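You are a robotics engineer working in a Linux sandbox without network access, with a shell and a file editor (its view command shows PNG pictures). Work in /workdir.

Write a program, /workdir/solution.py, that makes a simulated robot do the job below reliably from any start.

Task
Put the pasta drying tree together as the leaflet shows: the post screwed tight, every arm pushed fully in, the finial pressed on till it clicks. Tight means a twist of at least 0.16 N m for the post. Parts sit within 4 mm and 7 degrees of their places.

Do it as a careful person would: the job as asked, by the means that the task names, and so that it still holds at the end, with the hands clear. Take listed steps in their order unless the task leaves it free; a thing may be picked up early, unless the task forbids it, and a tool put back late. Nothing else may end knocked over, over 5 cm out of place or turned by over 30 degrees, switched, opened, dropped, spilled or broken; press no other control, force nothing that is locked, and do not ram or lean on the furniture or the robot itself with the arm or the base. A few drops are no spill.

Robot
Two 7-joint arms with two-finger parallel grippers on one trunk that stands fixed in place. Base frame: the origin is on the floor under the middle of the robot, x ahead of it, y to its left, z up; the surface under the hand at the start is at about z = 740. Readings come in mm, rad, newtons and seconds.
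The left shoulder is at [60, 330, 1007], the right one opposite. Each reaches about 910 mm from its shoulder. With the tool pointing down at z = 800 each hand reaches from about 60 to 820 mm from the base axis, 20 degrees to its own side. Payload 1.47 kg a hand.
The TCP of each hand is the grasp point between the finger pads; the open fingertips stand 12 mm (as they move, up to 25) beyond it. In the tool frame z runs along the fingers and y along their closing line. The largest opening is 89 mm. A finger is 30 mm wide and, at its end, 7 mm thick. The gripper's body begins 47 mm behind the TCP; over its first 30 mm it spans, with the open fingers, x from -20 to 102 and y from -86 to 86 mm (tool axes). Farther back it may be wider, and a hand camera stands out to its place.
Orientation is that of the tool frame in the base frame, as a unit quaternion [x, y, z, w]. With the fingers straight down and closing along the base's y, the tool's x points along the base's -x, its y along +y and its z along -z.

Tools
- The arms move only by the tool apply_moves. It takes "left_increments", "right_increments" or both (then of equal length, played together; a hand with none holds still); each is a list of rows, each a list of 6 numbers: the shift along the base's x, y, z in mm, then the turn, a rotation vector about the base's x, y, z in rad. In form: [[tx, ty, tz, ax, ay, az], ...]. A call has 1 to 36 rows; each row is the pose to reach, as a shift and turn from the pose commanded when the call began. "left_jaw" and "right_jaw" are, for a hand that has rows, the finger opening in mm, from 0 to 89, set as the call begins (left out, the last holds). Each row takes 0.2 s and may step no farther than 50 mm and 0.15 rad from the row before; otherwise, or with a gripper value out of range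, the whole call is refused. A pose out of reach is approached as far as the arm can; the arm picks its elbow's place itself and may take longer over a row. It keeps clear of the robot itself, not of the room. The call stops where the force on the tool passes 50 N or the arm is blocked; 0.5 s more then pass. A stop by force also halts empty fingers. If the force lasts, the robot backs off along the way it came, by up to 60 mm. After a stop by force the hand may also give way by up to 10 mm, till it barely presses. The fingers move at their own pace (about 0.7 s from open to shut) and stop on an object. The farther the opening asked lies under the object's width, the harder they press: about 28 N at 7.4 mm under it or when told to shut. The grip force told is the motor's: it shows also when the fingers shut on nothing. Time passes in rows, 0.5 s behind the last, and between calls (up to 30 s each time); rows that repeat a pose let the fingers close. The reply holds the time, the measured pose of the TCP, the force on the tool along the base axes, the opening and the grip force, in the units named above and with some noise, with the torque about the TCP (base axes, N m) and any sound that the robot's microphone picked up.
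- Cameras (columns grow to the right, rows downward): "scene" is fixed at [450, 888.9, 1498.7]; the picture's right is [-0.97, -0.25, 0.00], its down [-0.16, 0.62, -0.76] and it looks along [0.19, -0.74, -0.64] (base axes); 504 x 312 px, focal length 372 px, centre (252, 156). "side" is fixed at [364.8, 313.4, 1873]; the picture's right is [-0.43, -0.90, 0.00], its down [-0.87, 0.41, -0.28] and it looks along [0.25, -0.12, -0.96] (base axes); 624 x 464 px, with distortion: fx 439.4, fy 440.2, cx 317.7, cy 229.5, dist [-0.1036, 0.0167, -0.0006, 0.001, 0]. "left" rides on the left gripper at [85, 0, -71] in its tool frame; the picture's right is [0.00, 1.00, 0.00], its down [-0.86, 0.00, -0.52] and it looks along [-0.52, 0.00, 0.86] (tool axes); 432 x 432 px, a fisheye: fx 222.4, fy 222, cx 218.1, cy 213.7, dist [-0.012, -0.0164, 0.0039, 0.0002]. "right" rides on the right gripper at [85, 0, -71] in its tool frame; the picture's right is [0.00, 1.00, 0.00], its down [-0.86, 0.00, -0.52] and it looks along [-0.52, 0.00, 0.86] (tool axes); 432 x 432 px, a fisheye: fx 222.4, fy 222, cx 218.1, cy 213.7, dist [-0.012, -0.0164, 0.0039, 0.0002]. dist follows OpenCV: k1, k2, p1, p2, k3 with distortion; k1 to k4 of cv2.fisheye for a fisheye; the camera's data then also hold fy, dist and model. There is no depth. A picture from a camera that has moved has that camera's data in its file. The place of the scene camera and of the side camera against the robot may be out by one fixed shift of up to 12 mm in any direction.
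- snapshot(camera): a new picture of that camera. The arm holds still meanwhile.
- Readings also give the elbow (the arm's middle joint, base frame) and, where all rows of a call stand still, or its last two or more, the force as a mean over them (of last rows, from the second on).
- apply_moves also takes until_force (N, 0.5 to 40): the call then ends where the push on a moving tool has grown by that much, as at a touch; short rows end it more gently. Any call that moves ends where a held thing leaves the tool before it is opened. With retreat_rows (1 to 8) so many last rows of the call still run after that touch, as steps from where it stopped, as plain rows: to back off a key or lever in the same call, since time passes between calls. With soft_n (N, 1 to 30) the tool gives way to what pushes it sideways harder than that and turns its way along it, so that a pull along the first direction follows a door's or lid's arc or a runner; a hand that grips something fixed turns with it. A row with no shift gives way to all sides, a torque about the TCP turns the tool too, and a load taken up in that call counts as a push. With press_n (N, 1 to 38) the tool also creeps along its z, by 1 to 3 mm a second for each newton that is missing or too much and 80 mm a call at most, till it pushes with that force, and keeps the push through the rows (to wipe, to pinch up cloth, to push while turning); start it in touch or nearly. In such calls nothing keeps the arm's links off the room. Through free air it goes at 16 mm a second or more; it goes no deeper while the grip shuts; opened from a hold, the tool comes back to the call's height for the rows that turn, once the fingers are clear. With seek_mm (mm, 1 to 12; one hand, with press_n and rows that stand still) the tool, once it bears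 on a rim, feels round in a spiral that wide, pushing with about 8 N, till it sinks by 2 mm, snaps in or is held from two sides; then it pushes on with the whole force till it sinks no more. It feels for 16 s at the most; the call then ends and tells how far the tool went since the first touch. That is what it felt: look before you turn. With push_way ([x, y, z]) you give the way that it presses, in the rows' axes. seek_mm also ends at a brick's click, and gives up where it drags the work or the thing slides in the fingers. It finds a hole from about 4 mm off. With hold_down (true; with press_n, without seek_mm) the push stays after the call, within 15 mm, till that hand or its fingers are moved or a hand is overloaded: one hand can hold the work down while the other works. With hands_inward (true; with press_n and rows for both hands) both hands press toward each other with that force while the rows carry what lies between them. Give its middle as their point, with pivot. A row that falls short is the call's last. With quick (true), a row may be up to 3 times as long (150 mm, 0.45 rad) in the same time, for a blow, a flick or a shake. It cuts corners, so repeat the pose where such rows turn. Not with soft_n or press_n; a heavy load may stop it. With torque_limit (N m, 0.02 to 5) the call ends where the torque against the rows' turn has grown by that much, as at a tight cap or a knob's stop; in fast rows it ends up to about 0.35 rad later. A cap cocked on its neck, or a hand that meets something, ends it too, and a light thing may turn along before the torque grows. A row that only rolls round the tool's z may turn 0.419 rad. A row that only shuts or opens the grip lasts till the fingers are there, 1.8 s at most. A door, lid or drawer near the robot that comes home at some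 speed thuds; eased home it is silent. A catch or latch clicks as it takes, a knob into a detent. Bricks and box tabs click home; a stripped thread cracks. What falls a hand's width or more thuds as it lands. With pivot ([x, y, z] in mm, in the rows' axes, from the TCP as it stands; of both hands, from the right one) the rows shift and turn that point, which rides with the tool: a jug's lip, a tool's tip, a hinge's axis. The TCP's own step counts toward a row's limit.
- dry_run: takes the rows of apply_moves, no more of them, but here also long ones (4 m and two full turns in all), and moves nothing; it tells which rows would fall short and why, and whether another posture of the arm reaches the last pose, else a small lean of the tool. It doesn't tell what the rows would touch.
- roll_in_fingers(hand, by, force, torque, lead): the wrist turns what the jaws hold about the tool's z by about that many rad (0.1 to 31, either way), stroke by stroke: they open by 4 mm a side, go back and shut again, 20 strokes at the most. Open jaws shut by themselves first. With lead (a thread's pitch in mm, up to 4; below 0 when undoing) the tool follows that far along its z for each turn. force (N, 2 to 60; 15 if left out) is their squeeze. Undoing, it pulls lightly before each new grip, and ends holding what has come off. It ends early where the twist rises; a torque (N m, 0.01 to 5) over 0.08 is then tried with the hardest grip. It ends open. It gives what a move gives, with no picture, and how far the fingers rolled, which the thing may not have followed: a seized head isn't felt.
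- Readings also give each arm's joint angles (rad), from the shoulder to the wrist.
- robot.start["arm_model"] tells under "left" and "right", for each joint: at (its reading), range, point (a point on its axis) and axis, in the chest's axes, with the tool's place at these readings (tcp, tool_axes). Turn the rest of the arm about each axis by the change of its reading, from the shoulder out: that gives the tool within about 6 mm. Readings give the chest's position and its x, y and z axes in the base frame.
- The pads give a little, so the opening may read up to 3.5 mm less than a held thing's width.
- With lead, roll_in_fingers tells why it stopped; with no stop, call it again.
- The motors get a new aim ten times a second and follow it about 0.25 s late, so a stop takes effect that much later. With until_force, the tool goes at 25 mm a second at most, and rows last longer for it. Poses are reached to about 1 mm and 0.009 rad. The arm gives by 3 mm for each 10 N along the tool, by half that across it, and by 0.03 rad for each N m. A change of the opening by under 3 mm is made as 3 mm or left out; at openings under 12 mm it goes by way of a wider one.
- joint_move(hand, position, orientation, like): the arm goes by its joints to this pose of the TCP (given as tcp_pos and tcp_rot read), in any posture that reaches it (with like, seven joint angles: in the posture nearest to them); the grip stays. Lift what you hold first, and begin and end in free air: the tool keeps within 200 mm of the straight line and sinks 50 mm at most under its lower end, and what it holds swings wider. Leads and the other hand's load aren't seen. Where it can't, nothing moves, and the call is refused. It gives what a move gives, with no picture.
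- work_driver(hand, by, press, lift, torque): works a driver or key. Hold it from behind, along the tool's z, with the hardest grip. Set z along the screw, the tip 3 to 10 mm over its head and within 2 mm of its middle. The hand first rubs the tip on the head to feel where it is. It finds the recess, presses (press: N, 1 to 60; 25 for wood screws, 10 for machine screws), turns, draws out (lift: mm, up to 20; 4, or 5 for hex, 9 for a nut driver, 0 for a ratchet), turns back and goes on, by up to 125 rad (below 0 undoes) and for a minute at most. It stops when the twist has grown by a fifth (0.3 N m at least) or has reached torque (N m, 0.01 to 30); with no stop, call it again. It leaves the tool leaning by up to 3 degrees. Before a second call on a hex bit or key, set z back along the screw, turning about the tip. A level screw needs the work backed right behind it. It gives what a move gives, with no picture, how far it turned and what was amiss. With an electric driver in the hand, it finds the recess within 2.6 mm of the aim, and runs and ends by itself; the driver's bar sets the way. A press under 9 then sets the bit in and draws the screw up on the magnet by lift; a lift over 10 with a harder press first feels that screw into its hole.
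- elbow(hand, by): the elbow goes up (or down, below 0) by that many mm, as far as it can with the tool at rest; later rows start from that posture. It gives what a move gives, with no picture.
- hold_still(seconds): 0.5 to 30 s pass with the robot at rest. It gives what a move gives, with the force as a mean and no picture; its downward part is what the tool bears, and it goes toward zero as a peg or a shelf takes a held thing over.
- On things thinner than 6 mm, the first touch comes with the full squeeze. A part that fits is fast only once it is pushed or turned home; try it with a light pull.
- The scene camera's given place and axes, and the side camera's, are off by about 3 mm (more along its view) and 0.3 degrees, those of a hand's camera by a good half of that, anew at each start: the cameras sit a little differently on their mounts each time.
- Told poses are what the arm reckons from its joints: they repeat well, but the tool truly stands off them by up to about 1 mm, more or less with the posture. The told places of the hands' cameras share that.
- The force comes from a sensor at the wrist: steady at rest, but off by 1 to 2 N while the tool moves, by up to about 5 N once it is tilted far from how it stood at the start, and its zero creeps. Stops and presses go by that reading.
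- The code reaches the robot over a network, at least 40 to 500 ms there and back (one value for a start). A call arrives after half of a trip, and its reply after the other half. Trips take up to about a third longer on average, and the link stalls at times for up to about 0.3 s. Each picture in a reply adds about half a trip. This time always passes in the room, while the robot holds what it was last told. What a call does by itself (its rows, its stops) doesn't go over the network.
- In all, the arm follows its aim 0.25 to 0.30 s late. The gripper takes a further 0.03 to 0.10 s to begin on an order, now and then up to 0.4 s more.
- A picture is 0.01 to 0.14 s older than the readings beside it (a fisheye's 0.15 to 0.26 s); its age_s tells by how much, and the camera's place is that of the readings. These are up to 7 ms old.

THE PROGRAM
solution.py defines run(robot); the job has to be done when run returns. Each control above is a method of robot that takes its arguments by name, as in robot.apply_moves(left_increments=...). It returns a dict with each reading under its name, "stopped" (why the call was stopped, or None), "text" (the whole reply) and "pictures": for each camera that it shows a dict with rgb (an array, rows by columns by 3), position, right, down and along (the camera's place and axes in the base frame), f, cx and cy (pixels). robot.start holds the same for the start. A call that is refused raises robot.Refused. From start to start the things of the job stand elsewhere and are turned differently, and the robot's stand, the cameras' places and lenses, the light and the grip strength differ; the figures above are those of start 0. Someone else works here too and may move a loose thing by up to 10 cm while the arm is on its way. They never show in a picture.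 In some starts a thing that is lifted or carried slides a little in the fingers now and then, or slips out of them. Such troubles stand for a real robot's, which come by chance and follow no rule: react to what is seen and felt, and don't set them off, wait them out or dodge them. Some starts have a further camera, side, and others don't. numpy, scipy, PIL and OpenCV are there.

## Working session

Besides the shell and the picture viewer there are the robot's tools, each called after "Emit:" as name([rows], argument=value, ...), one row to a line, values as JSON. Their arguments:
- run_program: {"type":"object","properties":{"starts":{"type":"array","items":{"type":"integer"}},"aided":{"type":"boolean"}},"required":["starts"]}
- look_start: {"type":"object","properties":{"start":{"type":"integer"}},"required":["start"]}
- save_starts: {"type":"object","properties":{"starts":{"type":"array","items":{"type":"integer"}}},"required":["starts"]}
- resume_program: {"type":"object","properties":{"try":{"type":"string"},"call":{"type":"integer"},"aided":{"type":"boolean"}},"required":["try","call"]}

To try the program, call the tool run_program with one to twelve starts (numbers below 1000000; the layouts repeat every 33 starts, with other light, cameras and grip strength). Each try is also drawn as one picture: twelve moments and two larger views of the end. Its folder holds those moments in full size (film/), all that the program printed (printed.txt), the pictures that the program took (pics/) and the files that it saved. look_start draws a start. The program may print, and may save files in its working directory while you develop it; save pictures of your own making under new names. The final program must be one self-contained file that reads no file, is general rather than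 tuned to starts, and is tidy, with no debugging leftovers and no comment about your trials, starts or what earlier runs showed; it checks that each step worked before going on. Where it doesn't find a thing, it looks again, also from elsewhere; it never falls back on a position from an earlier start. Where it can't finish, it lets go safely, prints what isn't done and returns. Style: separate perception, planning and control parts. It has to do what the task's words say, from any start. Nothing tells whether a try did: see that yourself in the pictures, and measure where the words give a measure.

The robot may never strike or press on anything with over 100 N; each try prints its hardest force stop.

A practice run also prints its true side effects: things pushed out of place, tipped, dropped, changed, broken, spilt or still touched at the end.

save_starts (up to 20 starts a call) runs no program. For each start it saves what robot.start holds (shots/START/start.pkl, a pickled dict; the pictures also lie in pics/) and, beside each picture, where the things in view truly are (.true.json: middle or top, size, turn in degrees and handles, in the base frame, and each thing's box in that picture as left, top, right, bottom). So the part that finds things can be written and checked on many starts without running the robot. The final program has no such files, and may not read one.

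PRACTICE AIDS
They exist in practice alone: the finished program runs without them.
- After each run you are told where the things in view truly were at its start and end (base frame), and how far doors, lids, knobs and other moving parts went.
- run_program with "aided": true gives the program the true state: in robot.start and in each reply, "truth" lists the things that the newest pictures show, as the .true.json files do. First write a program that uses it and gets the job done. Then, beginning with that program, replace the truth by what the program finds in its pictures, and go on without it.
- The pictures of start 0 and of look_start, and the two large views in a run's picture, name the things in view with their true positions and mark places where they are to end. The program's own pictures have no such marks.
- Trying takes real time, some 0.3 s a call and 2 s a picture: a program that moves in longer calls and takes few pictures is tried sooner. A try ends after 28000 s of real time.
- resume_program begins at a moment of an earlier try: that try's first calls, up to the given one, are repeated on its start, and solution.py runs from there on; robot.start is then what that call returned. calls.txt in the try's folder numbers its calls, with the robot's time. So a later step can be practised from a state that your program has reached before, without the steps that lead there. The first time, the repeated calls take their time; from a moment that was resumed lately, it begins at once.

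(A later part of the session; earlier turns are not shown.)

View /workdir/v/a.png

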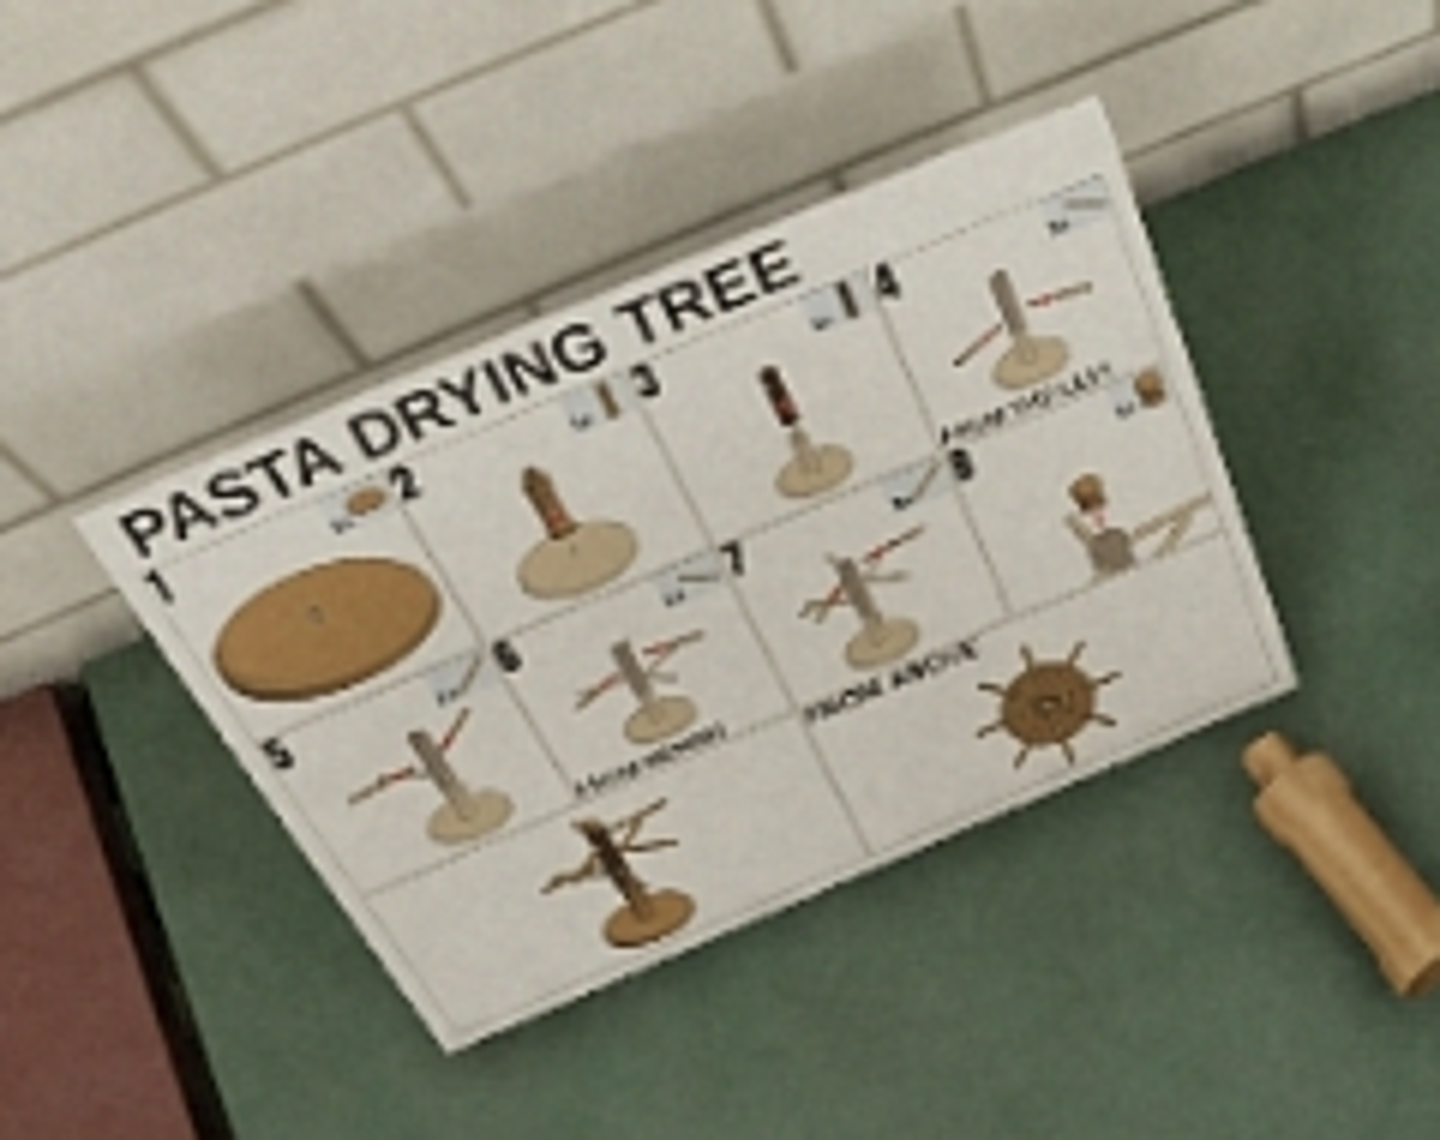

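View /workdir/v/b.png

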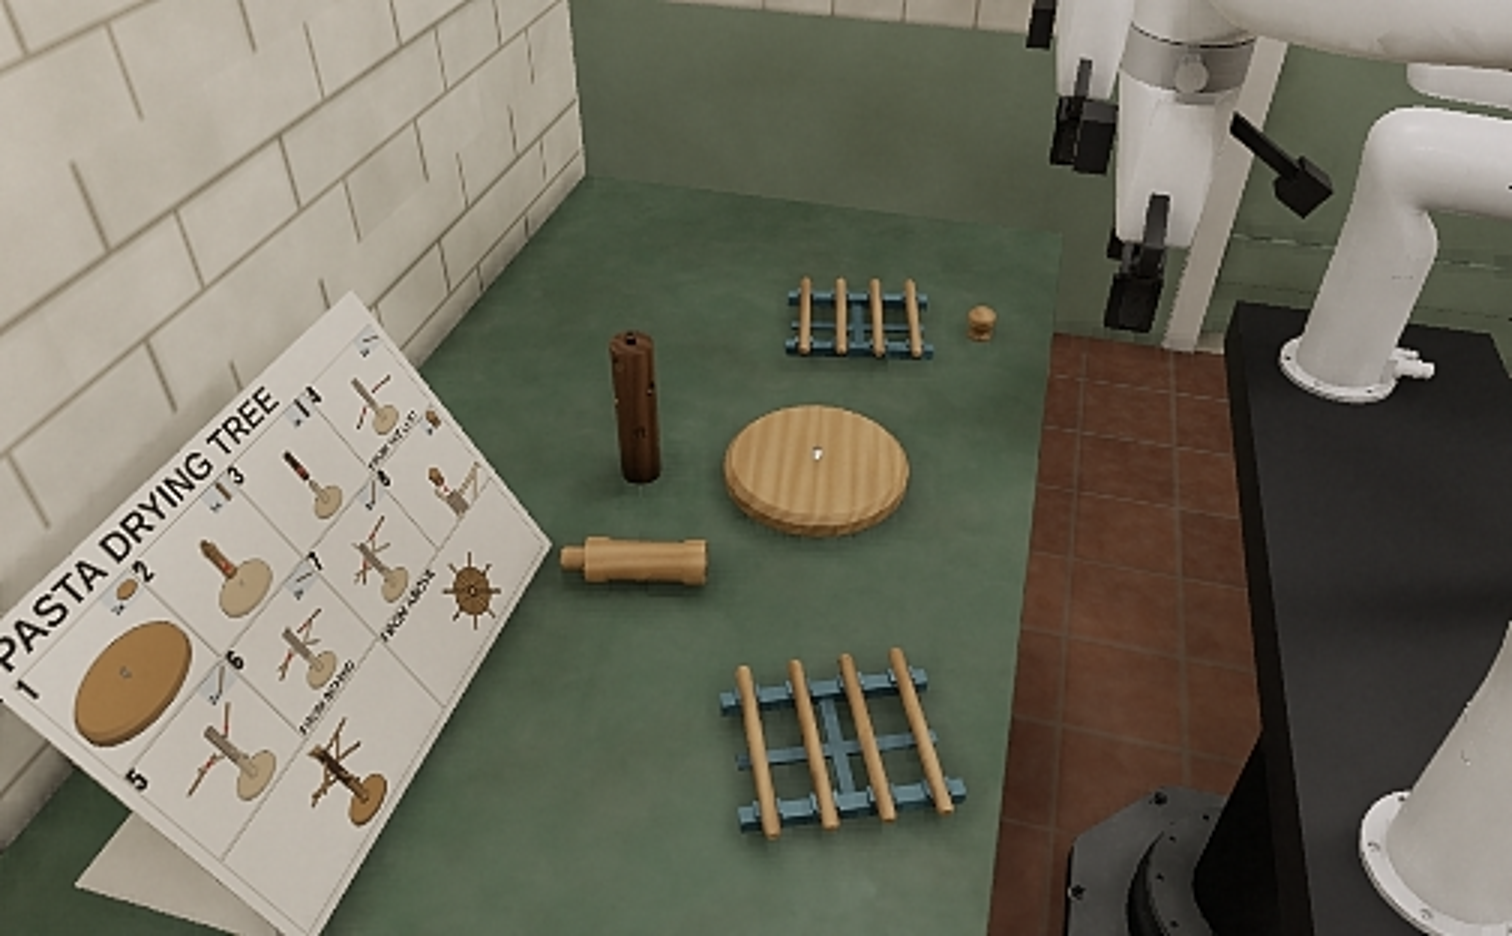

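```bash
cd /workdir; python3 -c "
from PIL import Image, ImageDraw
for cam,(w,h),nc,nr in (('scene',(504,312),3,4),('side',(624,464),3,3)):
  n=nc*nr
  for k in range(0,33,n):
    M=Image.new('RGB',(w*nc,h*nr))
    for i in range(n):
        s=k+i
        if s>32: break
        im=Image.open(f'shots/{s}/pics/000_{cam}.png').convert('RGB').resize((w,h)); ImageDraw.Draw(im).text((5,5),str(s),fill=(255,0,0))
        M.paste(im,((i%nc)*w,(i//nc)*h))
    M.save(f'v/{cam}_{k}.png')
"; ls v; for s in 1 2 3 4 5; do cat shots/$s/pics/000_scene.json; echo;  cat shots/$s/pics/000_side.json; echo; cat shots/$s/pics/000_left.json; echo; done
```

```text
a.png
b.png
scene_0.png
scene_12.png
scene_24.png
side_0.png
side_18.png
side_27.png
side_9.png
{"position": [288.1, 815.0, 1431.9], "right": [-0.8465, -0.5324, 0.0], "down": [-0.3126, 0.4971, -0.8094], "along": [0.4309, -0.6852, -0.5872], "f": 376.2, "cx": 252.0, "cy": 156.0, "age_s": 0.069}
{"position": [419.7, 116.7, 1910.3], "right": [-0.1411, -0.99, 0.0], "down": [-0.9586, 0.1366, -0.2498], "along": [0.2473, -0.0352, -0.9683], "f": 451.9, "cx": 317.7, "cy": 229.5, "fy": 452.7, "dist": [-0.1036, 0.0167, -0.0006, 0.001, 0], "model": "radial", "age_s": 0.101}
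{"position": [363.0, 117.5, 1125.3], "right": [-0.0023, 1.0, -0.0003], "down": [0.8566, 0.0022, 0.5161], "along": [0.5161, 0.001, -0.8566], "f": 222.4, "cx": 218.1, "cy": 213.7, "fy": 222.0, "dist": [-0.012, -0.0164, 0.0039, 0.0002], "model": "fisheye", "age_s": 0.229}
{"position": [432.2, 989.2, 1441.3], "right": [-0.9402, -0.3405, 0.0], "down": [-0.2066, 0.5706, -0.7948], "along": [0.2707, -0.7473, -0.6068], "f": 364.2, "cx": 252.0, "cy": 156.0, "age_s": 0.086}
{"position": [301.4, 315.3, 1837.7], "right": [-0.3681, -0.9298, 0.0], "down": [-0.8728, 0.3456, -0.3447], "along": [0.3205, -0.1269, -0.9387], "f": 428.8, "cx": 317.7, "cy": 229.5, "fy": 429.5, "dist": [-0.1036, 0.0167, -0.0006, 0.001, 0], "model": "radial", "age_s": 0.091}
{"position": [336.3, 192.1, 1136.0], "right": [-0.0001, 1.0, 0.0], "down": [0.8553, -0.0, 0.5181], "along": [0.5181, 0.0001, -0.8553], "f": 222.4, "cx": 218.1, "cy": 213.7, "fy": 222.0, "dist": [-0.012, -0.0164, 0.0039, 0.0002], "model": "fisheye", "age_s": 0.188}
{"position": [459.0, 881.0, 1526.9], "right": [-0.9841, -0.1776, 0.0], "down": [-0.1207, 0.6688, -0.7336], "along": [0.1303, -0.7219, -0.6796], "f": 375.4, "cx": 252.0, "cy": 156.0, "age_s": 0.08}
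{"position": [791.3, 298.2, 1840.2], "right": [-0.4568, 0.8896, 0.0], "down": [0.8552, 0.4392, -0.2751], "along": [-0.2447, -0.1257, -0.9614], "f": 386.7, "cx": 317.7, "cy": 229.5, "fy": 387.3, "dist": [-0.1036, 0.0167, -0.0006, 0.001, 0], "model": "radial", "age_s": 0.095}
{"position": [322.7, 218.1, 1119.6], "right": [-0.0003, 1.0, -0.0009], "down": [0.8562, 0.0007, 0.5166], "along": [0.5166, -0.0006, -0.8562], "f": 222.4, "cx": 218.1, "cy": 213.7, "fy": 222.0, "dist": [-0.012, -0.0164, 0.0039, 0.0002], "model": "fisheye", "age_s": 0.166}
{"position": [441.2, 855.0, 1558.5], "right": [-0.974, -0.2267, 0.0], "down": [-0.1574, 0.6763, -0.7196], "along": [0.1631, -0.7009, -0.6944], "f": 346.9, "cx": 252.0, "cy": 156.0, "age_s": 0.106}
{"position": [908.6, 199.0, 1845.5], "right": [-0.2879, 0.9577, 0.0], "down": [0.9001, 0.2706, -0.3414], "along": [-0.3269, -0.0983, -0.9399], "f": 468.3, "cx": 317.7, "cy": 229.5, "fy": 469.2, "dist": [-0.1036, 0.0167, -0.0006, 0.001, 0], "model": "radial", "age_s": 0.096}
{"position": [342.0, 177.0, 1137.6], "right": [-0.0013, 1.0, 0.0007], "down": [0.8559, 0.0008, 0.5171], "along": [0.5172, 0.0012, -0.8559], "f": 222.4, "cx": 218.1, "cy": 213.7, "fy": 222.0, "dist": [-0.012, -0.0164, 0.0039, 0.0002], "model": "fisheye", "age_s": 0.233}
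{"position": [143.7, -1057.8, 1614.2], "right": [0.916, -0.4011, 0.0], "down": [-0.2261, -0.5163, -0.826], "along": [0.3313, 0.7567, -0.5636], "f": 428.6, "cx": 252.0, "cy": 156.0, "age_s": 0.123}
{"position": [228.1, 242.3, 1862.5], "right": [-0.4705, -0.8824, 0.0], "down": [-0.8235, 0.439, -0.3594], "along": [0.3171, -0.1691, -0.9332], "f": 447.4, "cx": 317.7, "cy": 229.5, "fy": 448.2, "dist": [-0.1036, 0.0167, -0.0006, 0.001, 0], "model": "radial", "age_s": 0.124}
{"position": [357.0, 139.0, 1106.0], "right": [0.0004, 1.0, 0.0013], "down": [0.8558, -0.001, 0.5174], "along": [0.5174, 0.0008, -0.8558], "f": 222.4, "cx": 218.1, "cy": 213.7, "fy": 222.0, "dist": [-0.012, -0.0164, 0.0039, 0.0002], "model": "fisheye", "age_s": 0.228}
```

View /workdir/v/scene_0.png

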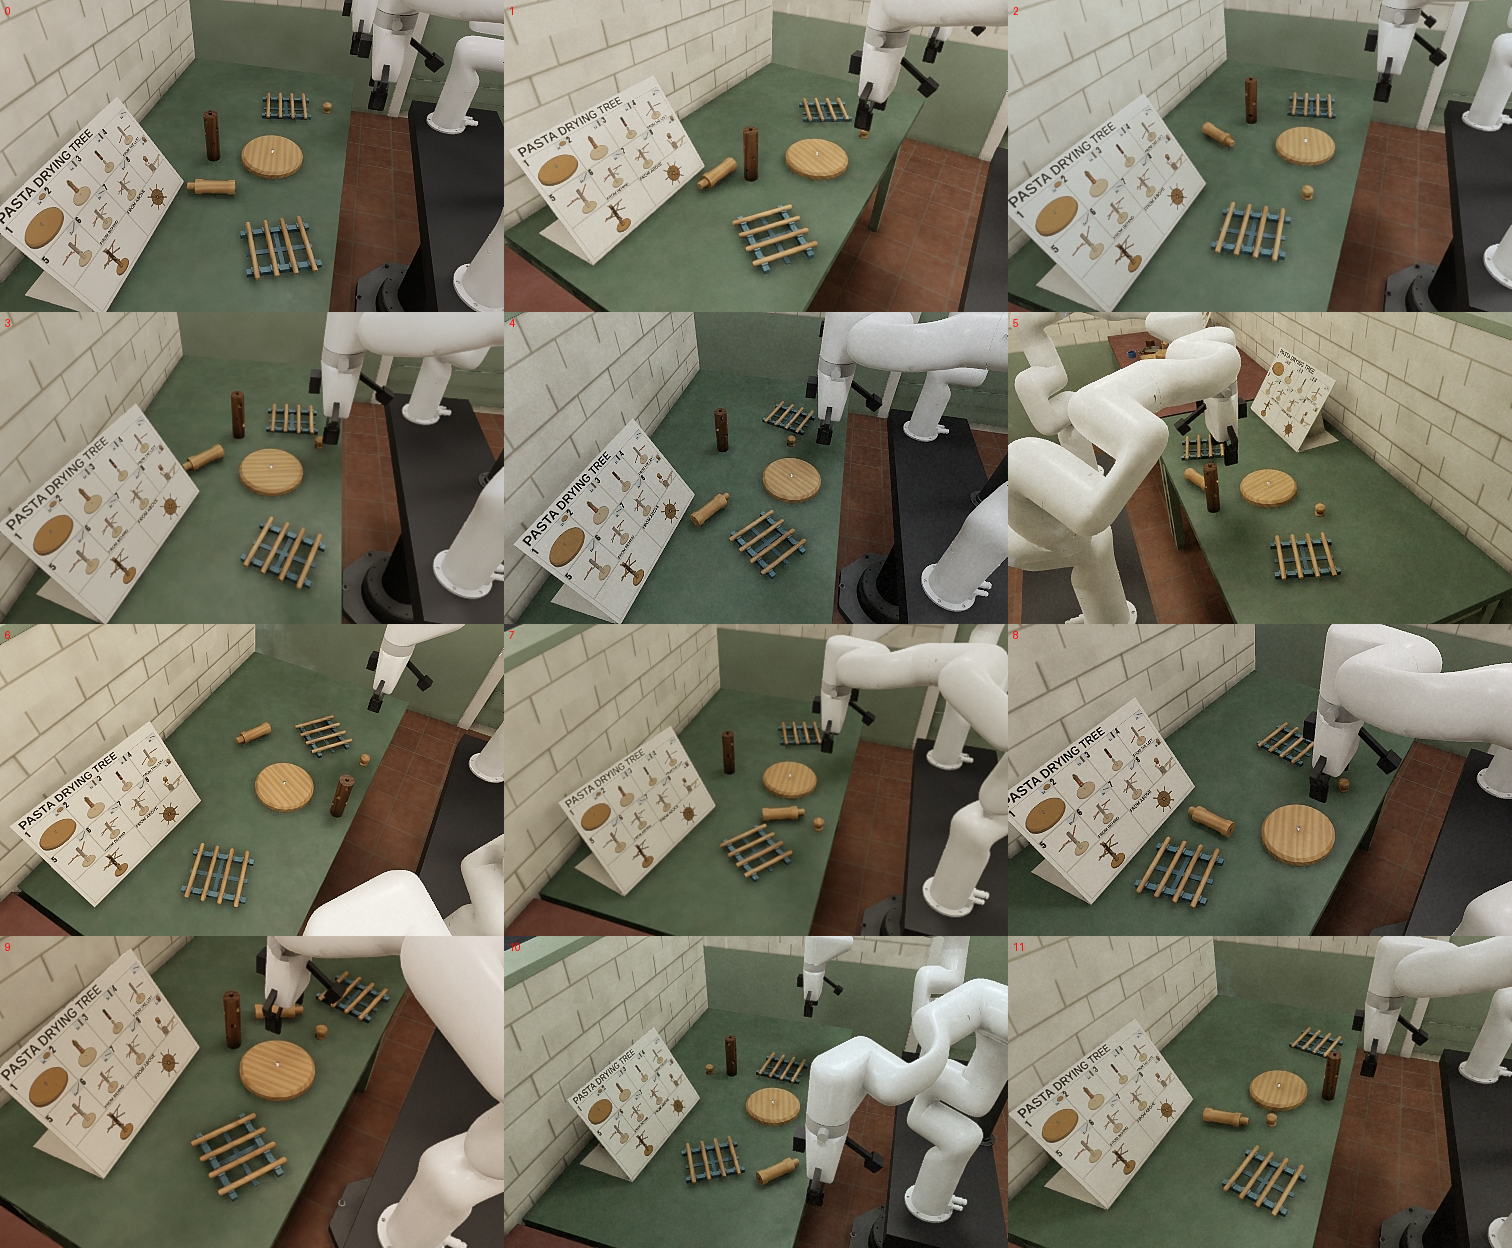

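View /workdir/v/scene_12.png

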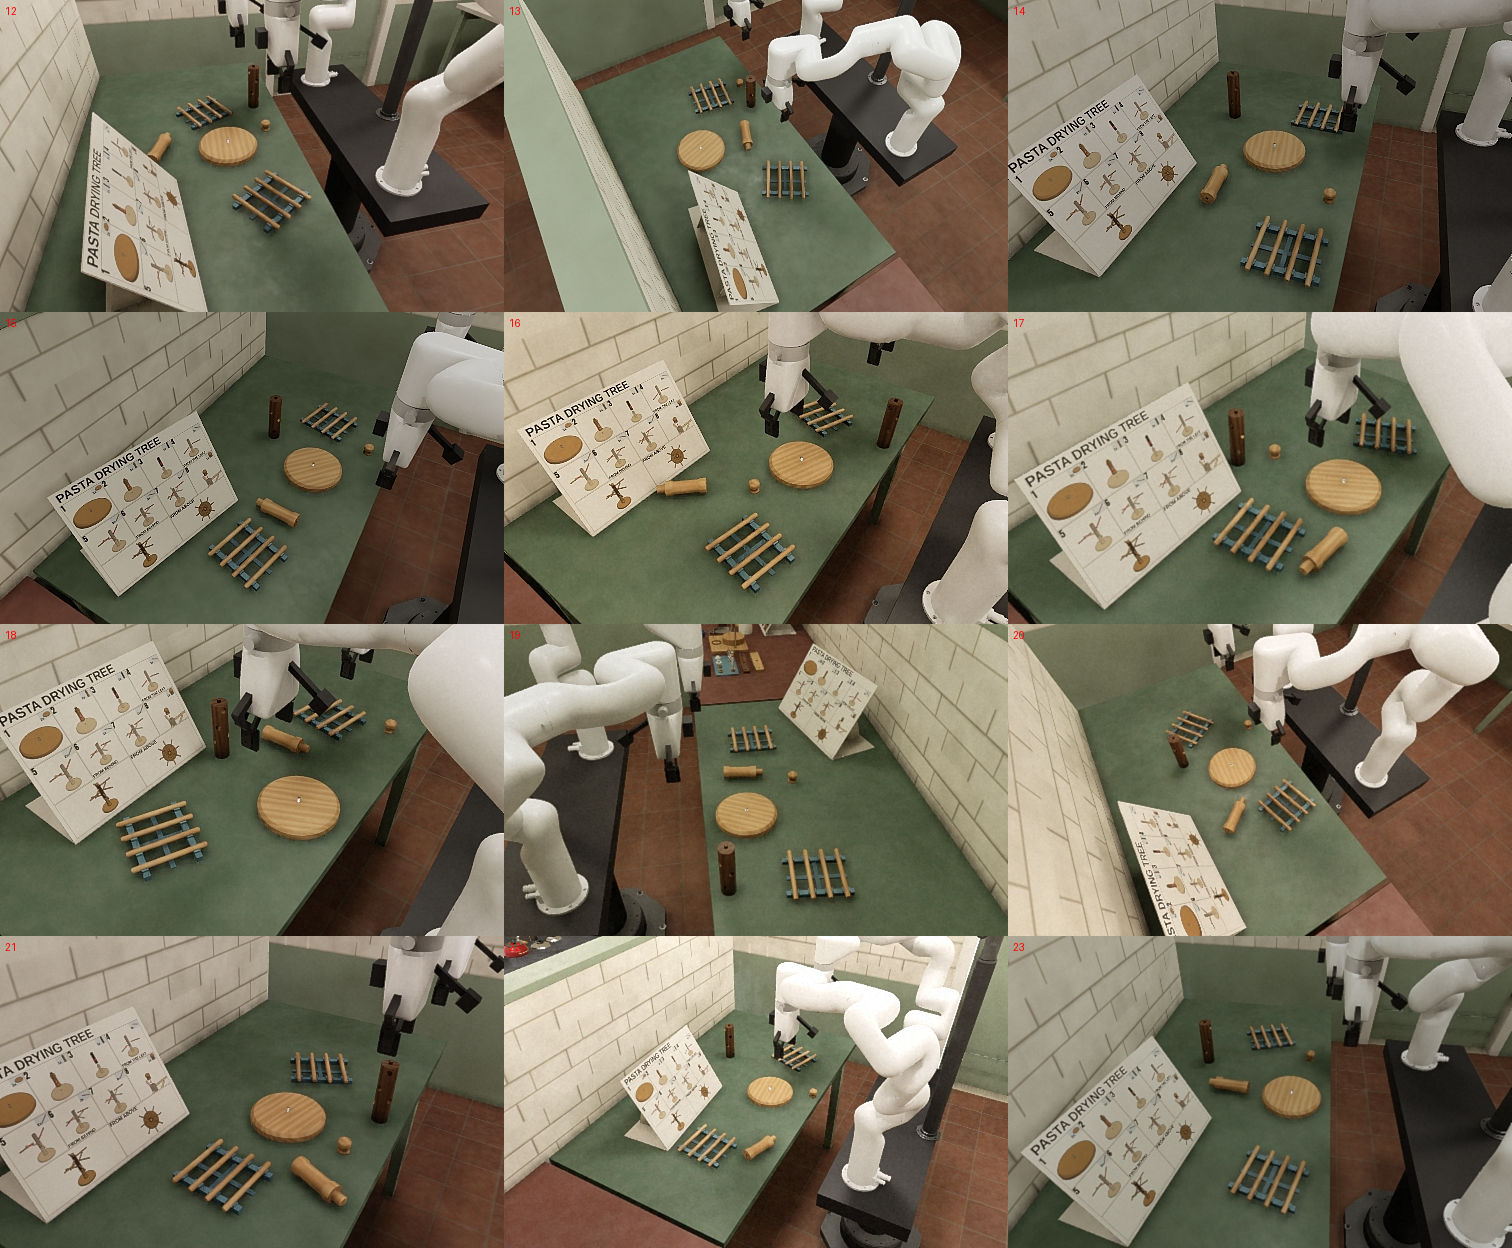

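View /workdir/v/scene_24.png

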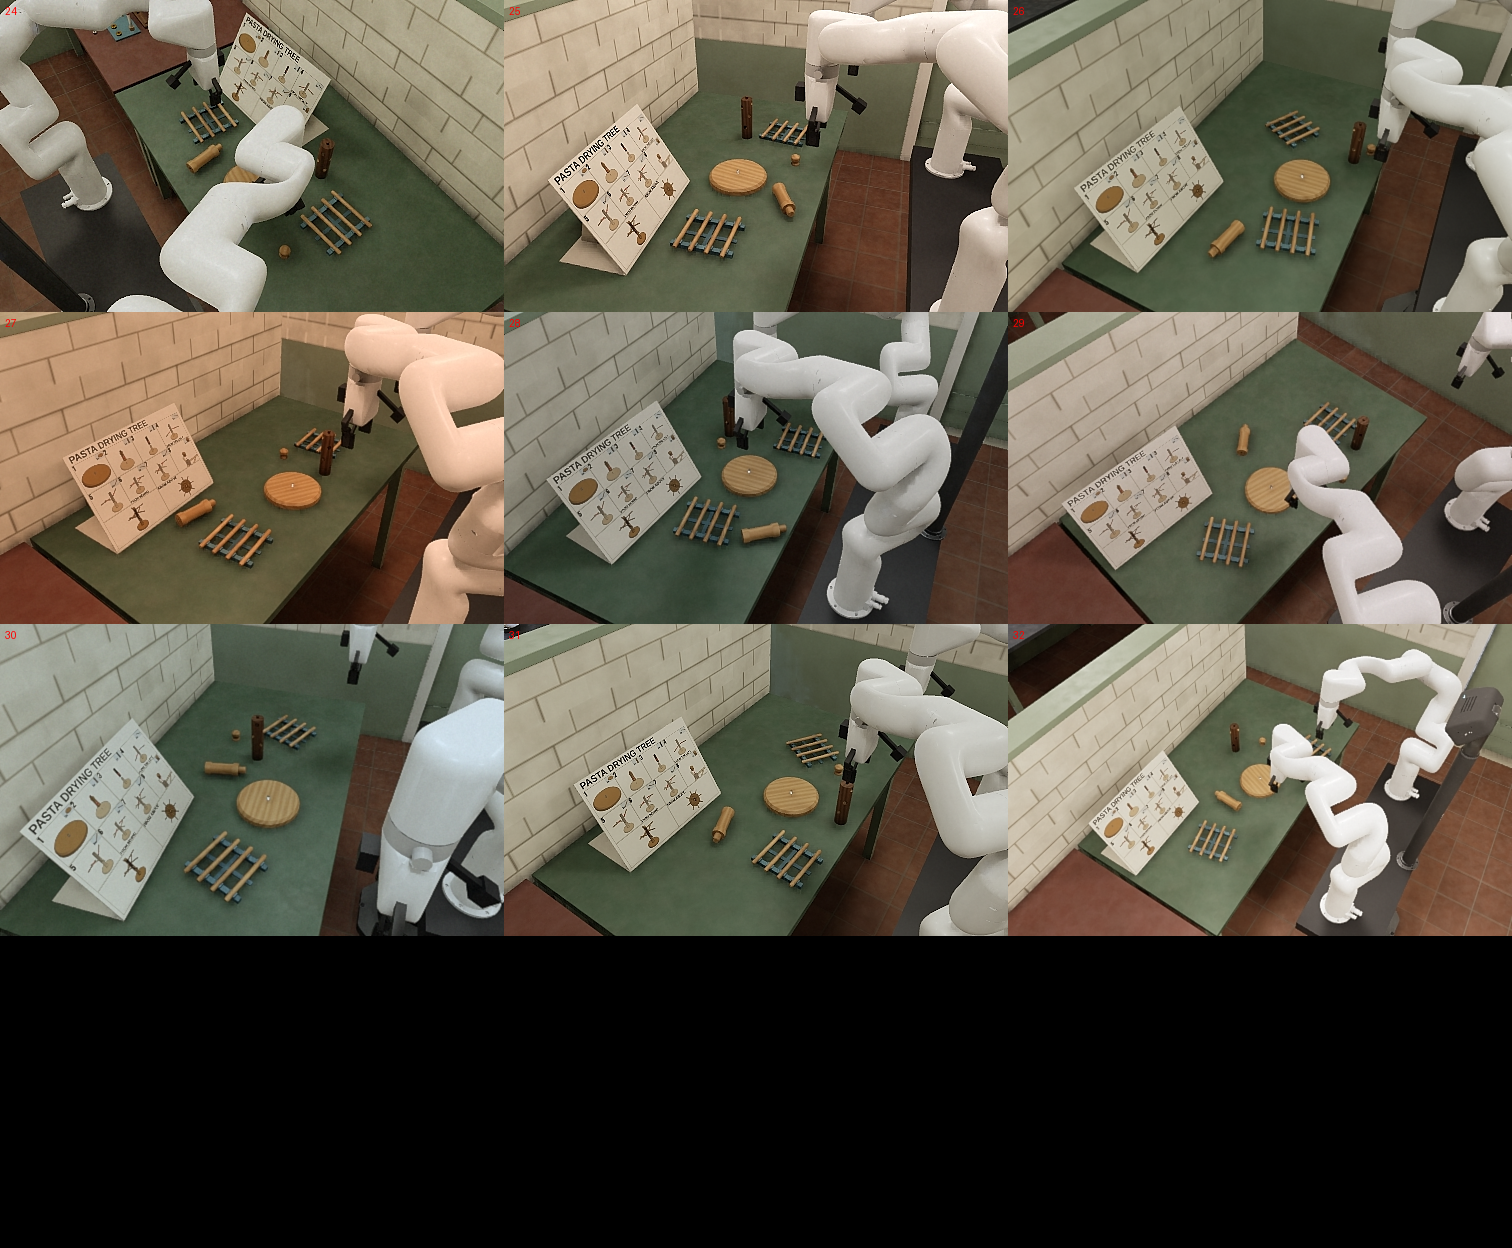

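```bash
cd /workdir; mkdir -p exp; cat > exp/lib0.py <<'E'
import numpy as np, pickle, os, time
from scipy.spatial.transform import Rotation as Rot
np.set_printoptions(precision=2, suppress=True, linewidth=200)
def unit(v):
    v=np.asarray(v,float); return v/np.linalg.norm(v)
def frame(z,x):
    z=unit(z); x=np.asarray(x,float); x=unit(x-z*(x@z)); return np.column_stack([x,np.cross(z,x),z])
def rv(v): return Rot.from_rotvec(v).as_matrix()
def tilted(heading,tilt):
    """tool z leans from straight down towards heading; camera behind/below"""
    h=np.array([np.cos(heading),np.sin(heading),0]); z=h*np.sin(tilt)-np.array([0,0,1])*np.cos(tilt)
    return frame(z,-h*np.cos(tilt)-np.array([0,0,1])*np.sin(tilt))
def tilted_up(heading,tilt):
    return tilted(heading,tilt)@rv([0,0,np.pi])
class Bot:
    def __init__(s,robot):
        s.r=robot; s.last=robot.start; s.cmd={h:s.pose(h) for h in('left','right')}
    def pose(s,h):
        return np.array(s.last[h+'_tcp_pos'],float),Rot.from_quat(s.last[h+'_tcp_rot']).as_matrix()
    def call(s,name,verbose=False,**k):
        r=getattr(s.r,name)(**k)
        if 'left_tcp_pos' in r or 'right_tcp_pos' in r: s.last={**s.last,**r}
        if verbose: print('>>',name,{a:b for a,b in k.items() if 'incr' not in a},'\n',r['text'],'\npics',list(r.get('pictures',{})))
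        return r
    def rows(s,h,p,R,step=40,turn=0.13,hold=0):
        p0,R0=s.cmd[h]; d=np.asarray(p,float)-p0; w=Rot.from_matrix(R@R0.T).as_rotvec()
        n=int(max(1,np.ceil(np.linalg.norm(d)/step),np.ceil(np.linalg.norm(w)/turn)))
        rows=[list(map(float,np.r_[d,w]*(i+1)/n)) for i in range(n)]
        return rows+[rows[-1]]*hold
    def go(s,h,p=None,R=None,jaw=None,step=40,turn=0.13,hold=0,verbose=False,**k):
        if p is None: p=s.cmd[h][0]
        if R is None: R=s.cmd[h][1]
        rows=s.rows(h,p,R,step,turn,hold)
        assert len(rows)<=36,len(rows)
        kw={h+'_increments':rows}
        if jaw is not None: kw[h+'_jaw']=jaw
        r=s.call('apply_moves',verbose,**kw,**k)
        pm,Rm=s.pose(h); e=np.linalg.norm(pm-p); a=np.linalg.norm(Rot.from_matrix(Rm@R.T).as_rotvec())
        print(h,'go',np.asarray(p),'err',pm-p,round(a,4),'F',r[h+'_contact_force'],'T',r[h+'_ft_torque'],'w',r[h+'_gripper_width'],r[h+'_finger_force'],'stop',r['stopped'],'t',r['clock'])
        s.cmd[h]=(np.asarray(p,float),R) if (r['stopped'] is None and e<5 and a<0.05 and not k) else (pm,Rm)
        return r
    def jm(s,h,p,R,like=None,verbose=False):
        k={} if like is None else {'like':list(map(float,like))}
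        r=s.call('joint_move',verbose,hand=h,position=list(map(float,p)),orientation=list(map(float,Rot.from_matrix(R).as_quat())),**k)
        s.cmd[h]=s.pose(h); print(h,'jm',np.asarray(p),'err',s.cmd[h][0]-p,r[h+'_joint angles'],r['stopped'],r['clock'])
        return r
    def snap(s,cam,verbose=False):
        return s.call('snapshot',verbose,camera=cam)['pictures'][cam]
CAM_P=np.array([85,0,-71.]); CAM_A=unit([-0.518,0,0.8555])
def look(target,dist,R):
    return np.asarray(target,float)-R@(CAM_P+CAM_A*dist)
E
cat > exp/e1.py <<'E'
def run(robot):
    print(os.getcwd(), [a for a in dir(robot) if not a.startswith('_')])
    b=Bot(robot)
    print(robot.start.get('truth'))
    t=time.time()
    b.go('right',[400,-300,1100],verbose=True)
    b.snap('right',verbose=True)
    print('real',time.time()-t)
    # leaflet
    R=tilted(0,np.radians(25))
    for y in (520,400,280):
        b.go('left',look([900,y,900],230,R),R); b.snap('left')
    b.snap('scene'); b.snap('side')
    # post
    R=tilted(np.radians(23),np.radians(20))
    b.go('left',look([690,176,761],170,R),R); b.snap('left')
    R=tilted(np.radians(0),np.radians(-20))
    b.go('left',look([744,199,761],170,R),R); b.snap('left')
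    # stud
    R=tilted(np.radians(-45),np.radians(15))
    b.go('left',look([611,12,770],170,R)+[0,0,60],R)
    b.go('left',look([611,12,770],150,R),R); b.snap('left')
    # head
    R=tilted(np.radians(-10),np.radians(35))
    b.go('left',look([788,53,870],200,R),R); b.snap('left')
    b.snap('scene'); b.snap('side')
    print('real',time.time()-t)
E
cat > mk.sh <<'E'
#!/bin/bash
cd /workdir; cat "$@" > solution.py
E
chmod +x mk.sh; ./mk.sh exp/lib0.py exp/e1.py
```

```text
(no output)
```

Emit:
run_program(starts=[0], aided=true)

```text
start 0: the program ran to its end; ended at 23 s after 21 calls; force stops 0; side effects: none; picture: runs/003_start0/film.png
truly, at the start (base frame, mm): round tree base middle [611.0, 12.0, 759.0], turned -77.0 degrees; drilled head middle [788.0, 53.0, 826.0], turned 27.0 degrees; dowel arm middle [459.0, 317.0, 760.0], turned -67.0 degrees; dowel arm middle [556.0, -287.0, 760.0], turned -78.0 degrees; dowel arm middle [499.0, 335.0, 760.0], turned -67.0 degrees; dowel arm middle [599.0, -278.0, 760.0], turned -78.0 degrees; dowel arm middle [540.0, 352.0, 760.0], turned -67.0 degrees; dowel arm middle [642.0, -268.0, 760.0], turned -78.0 degrees; dowel arm middle [580.0, 370.0, 760.0], turned -67.0 degrees; dowel arm middle [685.0, -259.0, 760.0], turned -78.0 degrees; post middle [744.0, 199.0, 761.0], turned 23.0 degrees; ball finial middle [474.0, -299.0, 758.0], turned 175.0 degrees; dowel rest middle [620.0, -273.0, 750.0], turned -78.0 degrees; dowel rest middle [519.0, 343.0, 750.0], turned -67.0 degrees
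truly, at the end (base frame, mm): round tree base middle [611.0, 12.0, 759.0], turned -77.0 degrees; drilled head middle [788.0, 53.0, 826.0], turned 27.0 degrees; dowel arm middle [459.0, 317.0, 760.0], turned -67.0 degrees; dowel arm middle [556.0, -287.0, 760.0], turned -78.0 degrees; dowel arm middle [499.0, 335.0, 760.0], turned -67.0 degrees; dowel arm middle [599.0, -278.0, 760.0], turned -78.0 degrees; dowel arm middle [540.0, 352.0, 760.0], turned -67.0 degrees; dowel arm middle [642.0, -268.0, 760.0], turned -78.0 degrees; dowel arm middle [580.0, 370.0, 760.0], turned -67.0 degrees; dowel arm middle [685.0, -259.0, 760.0], turned -78.0 degrees; post middle [744.0, 199.0, 761.0], turned 23.0 degrees; ball finial middle [474.0, -299.0, 758.0], turned 175.0 degrees; dowel rest middle [519.0, 343.0, 750.0], turned -67.0 degrees; dowel rest middle [620.0, -273.0, 750.0], turned -78.0 degrees; leaflet middle [933.0, 393.0, 873.0], turned -91.0 degrees
e': [474.0, -299.0, 758.0], 'size': [32.0, 32.0, 36.0], 'yaw': 175.0, 'tilt': 0, 'foot_top_z': [740.0, 776.0]}, {'name': 'dowel rest', 'centre': [620.0, -273.0, 750.0], 'size': [124.0, 176.0, 20.0], 'yaw': -78.0, 'tilt': 0, 'foot_top_z': [740.0, 760.0]}, {'name': 'dowel rest', 'centre': [519.0, 343.0, 750.0], 'size': [124.0, 176.0, 20.0], 'yaw': -67.0, 'tilt': 0, 'foot_top_z': [740.0, 760.0]}]
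>> apply_moves {} 
 clock: 1.2
left_tcp_pos: [364.9, 142.0, 1089.1]
left_tcp_rot: [0.0, 1.0, 0.0, 0.0]
left_contact_force: [-0.1, -0.1, 0.1]
left_ft_torque: [0.02, -0.02, 0.0]
left_gripper_width: 88.7
left_finger_force: 0.2
left_joint angles: [1.07, -0.447, -0.4, 2.082, -0.169, 1.477, -2.419]
left_elbow: [38.0, 413.0, 1291.9]
right_tcp_pos: [400.0, -300.1, 1100.5]
right_tcp_rot: [0.0, 1.0, 0.001, 0.001]
right_contact_force: [-0.2, 0.2, 0.4]
right_ft_torque: [-0.02, -0.03, 0.0]
right_gripper_width: 88.7
right_finger_force: 0.0
right_joint angles: [1.248, -0.747, -0.75, 2.065, -0.483, 1.656, -2.541]
right_elbow: [40.2, -503.0, 1247.9]
right joints allow a turn about the tool's z of: [6.283, -1.396]
chest position: [-0.1, -0.0, 1007.1]
chest axes: [[1.0, -0.0001, 0.0], [0.0001, 1.0, -0.0001], [0.0, 0.0001, 1.0]] 
pics []
right go [ 400 -300 1100] err [ 0.  -0.1  0.5] 0.0028 F [-0.2, 0.2, 0.4] T [-0.02, -0.03, 0.0] w 88.7 0.0 stop None t 1.2
>> snapshot {'camera': 'right'} 
 taken 
pics ['right']
real 5.65501070022583
left go [815.93 520.   999.54] err [-3.73 -4.7   0.66] 0.0021 F [0.1, -1.1, 0.1] T [0.11, 0.01, 0.06] w 88.7 0.1 stop None t 5.8
left go [815.93 400.   999.54] err [-0.13  2.6   0.26] 0.0045 F [-0.1, 0.6, -0.1] T [-0.05, -0.01, -0.02] w 88.7 0.0 stop None t 7.4
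left go [815.93 280.   999.54] err [-0.53  4.    0.06] 0.0041 F [-0.3, 0.0, -0.1] T [-0.01, -0.05, 0.0] w 88.7 0.1 stop None t 9.7
left go [663.93 164.93 829.89] err [-0.03  1.37  0.61] 0.0049 F [0.0, 0.2, -0.1] T [-0.02, 0.0, 0.0] w 88.7 0.0 stop None t 13.4
left go [766.59 199.   831.98] err [-34.99  -9.2   -0.28] 0.2751 F [0.3, 0.3, -0.2] T [-0.02, 0.03, 0.0] w 88.7 0.0 stop None t 15.7
left go [595.3   27.7  901.09] err [-0.3  -0.1  -0.09] 0.0072 F [-0.1, -0.2, 0.0] T [0.04, -0.03, 0.01] w 88.7 0.0 stop None t 18.3
left go [605.5   17.5  827.25] err [-0.2  -0.6   0.15] 0.0051 F [-0.3, -0.1, -0.1] T [0.0, -0.04, 0.0] w 88.7 0.2 stop None t 19.5
left go [716.47  65.61 941.32] err [ 0.13 -0.91 -0.22] 0.0029 F [-0.3, -0.4, 0.0] T [0.05, -0.02, 0.04] w 88.7 0.0 stop None t 21.8
real 84.95735335350037
```

```bash
cd /workdir; ls -R runs/003_start0 | head -60; cat runs/003_start0/calls.txt; head -c 600 runs/003_start0/printed.txt; cat > mont.py <<'E'
import sys
from PIL import Image, ImageDraw
out=sys.argv[1]; sc=float(sys.argv[2]); nc=int(sys.argv[3]); fs=sys.argv[4:]
ims=[Image.open(f).convert('RGB') for f in fs]
w=int(max(i.width for i in ims)*sc); h=int(max(i.height for i in ims)*sc)
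M=Image.new('RGB',(w*nc,h*((len(ims)+nc-1)//nc)))
for k,(i,f) in enumerate(zip(ims,fs)):
    i=i.resize((int(i.width*sc),int(i.height*sc)),Image.BICUBIC); ImageDraw.Draw(i).text((3,3),f.split('/')[-1],fill=(255,255,0))
    M.paste(i,((k%nc)*w,(k//nc)*h))
M.save(out)
E
```

```text
runs/003_start0:
calls.txt
film
film.png
pics
printed.txt
solution.py

runs/003_start0/film:
00_0s.png
01_6s.png
02_6s.png
03_10s.png
04_10s.png
05_16s.png
06_16s.png
07_22s.png
08_22s.png
09_22s.png
10_22s.png
11_23s.png

runs/003_start0/pics:
000_left.json
000_left.png
000_right.json
000_right.png
000_scene.json
000_scene.png
000_side.json
000_side.png
002_right.json
002_right.png
005_left.json
005_left.png
007_left.json
007_left.png
009_left.json
009_left.png
010_scene.json
010_scene.png
011_side.json
011_side.png
013_left.json
013_left.png
016_left.json
016_left.png
019_left.json
019_left.png
022_left.json
022_left.png
023_scene.json
023_scene.png
024_side.json
024_side.png
1 1.2 s apply_moves
2 1.4 s snapshot
3 5.8 s apply_moves
4 6.0 s snapshot
5 7.4 s apply_moves
6 7.6 s snapshot
7 9.7 s apply_moves
8 9.9 s snapshot
9 10.2 s snapshot
10 10.4 s snapshot
11 13.4 s apply_moves
12 13.5 s snapshot
13 15.7 s apply_moves
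14 15.9 s snapshot
15 18.3 s apply_moves
16 19.5 s apply_moves
17 19.7 s snapshot
18 21.8 s apply_moves
19 22.0 s snapshot
20 22.2 s snapshot
21 22.5 s snapshot
/workdir/runs/003_start0 ['Refused', 'start']
[{'name': 'round tree base', 'centre': [611.0, 12.0, 759.0], 'size': [190.0, 190.0, 38.0], 'yaw': -77.0, 'tilt': 0, 'foot_top_z': [740.0, 778.0]}, {'name': 'drilled head', 'centre': [788.0, 53.0, 826.0], 'size': [42.0, 42.0, 172.0], 'yaw': 27.0, 'tilt': 0, 'foot_top_z': [740.0, 912.0]}, {'name': 'dowel arm', 'centre': [459.0, 317.0, 760.0], 'size': [160.0, 12.0, 12.0], 'yaw': -67.0, 'tilt': 0, 'foot_top_z': [754.0, 766.0]}, {'name': 'dowel arm', 'centre': [556.0, -287.0, 760.0], 'size': [160.0, 12.0, 12.0], 'yaw': -78.0, 'tilt': 0, 'foot_top_z': [7
```

```bash
cd /workdir; p=runs/003_start0/pics; python3 mont.py v/a.png 2 2 $p/005_left.png $p/007_left.png $p/009_left.png $p/013_left.png;  python3 mont.py v/b.png 2 2 $p/016_left.png $p/019_left.png $p/022_left.png $p/023_scene.png
```

```text
(no output)
```

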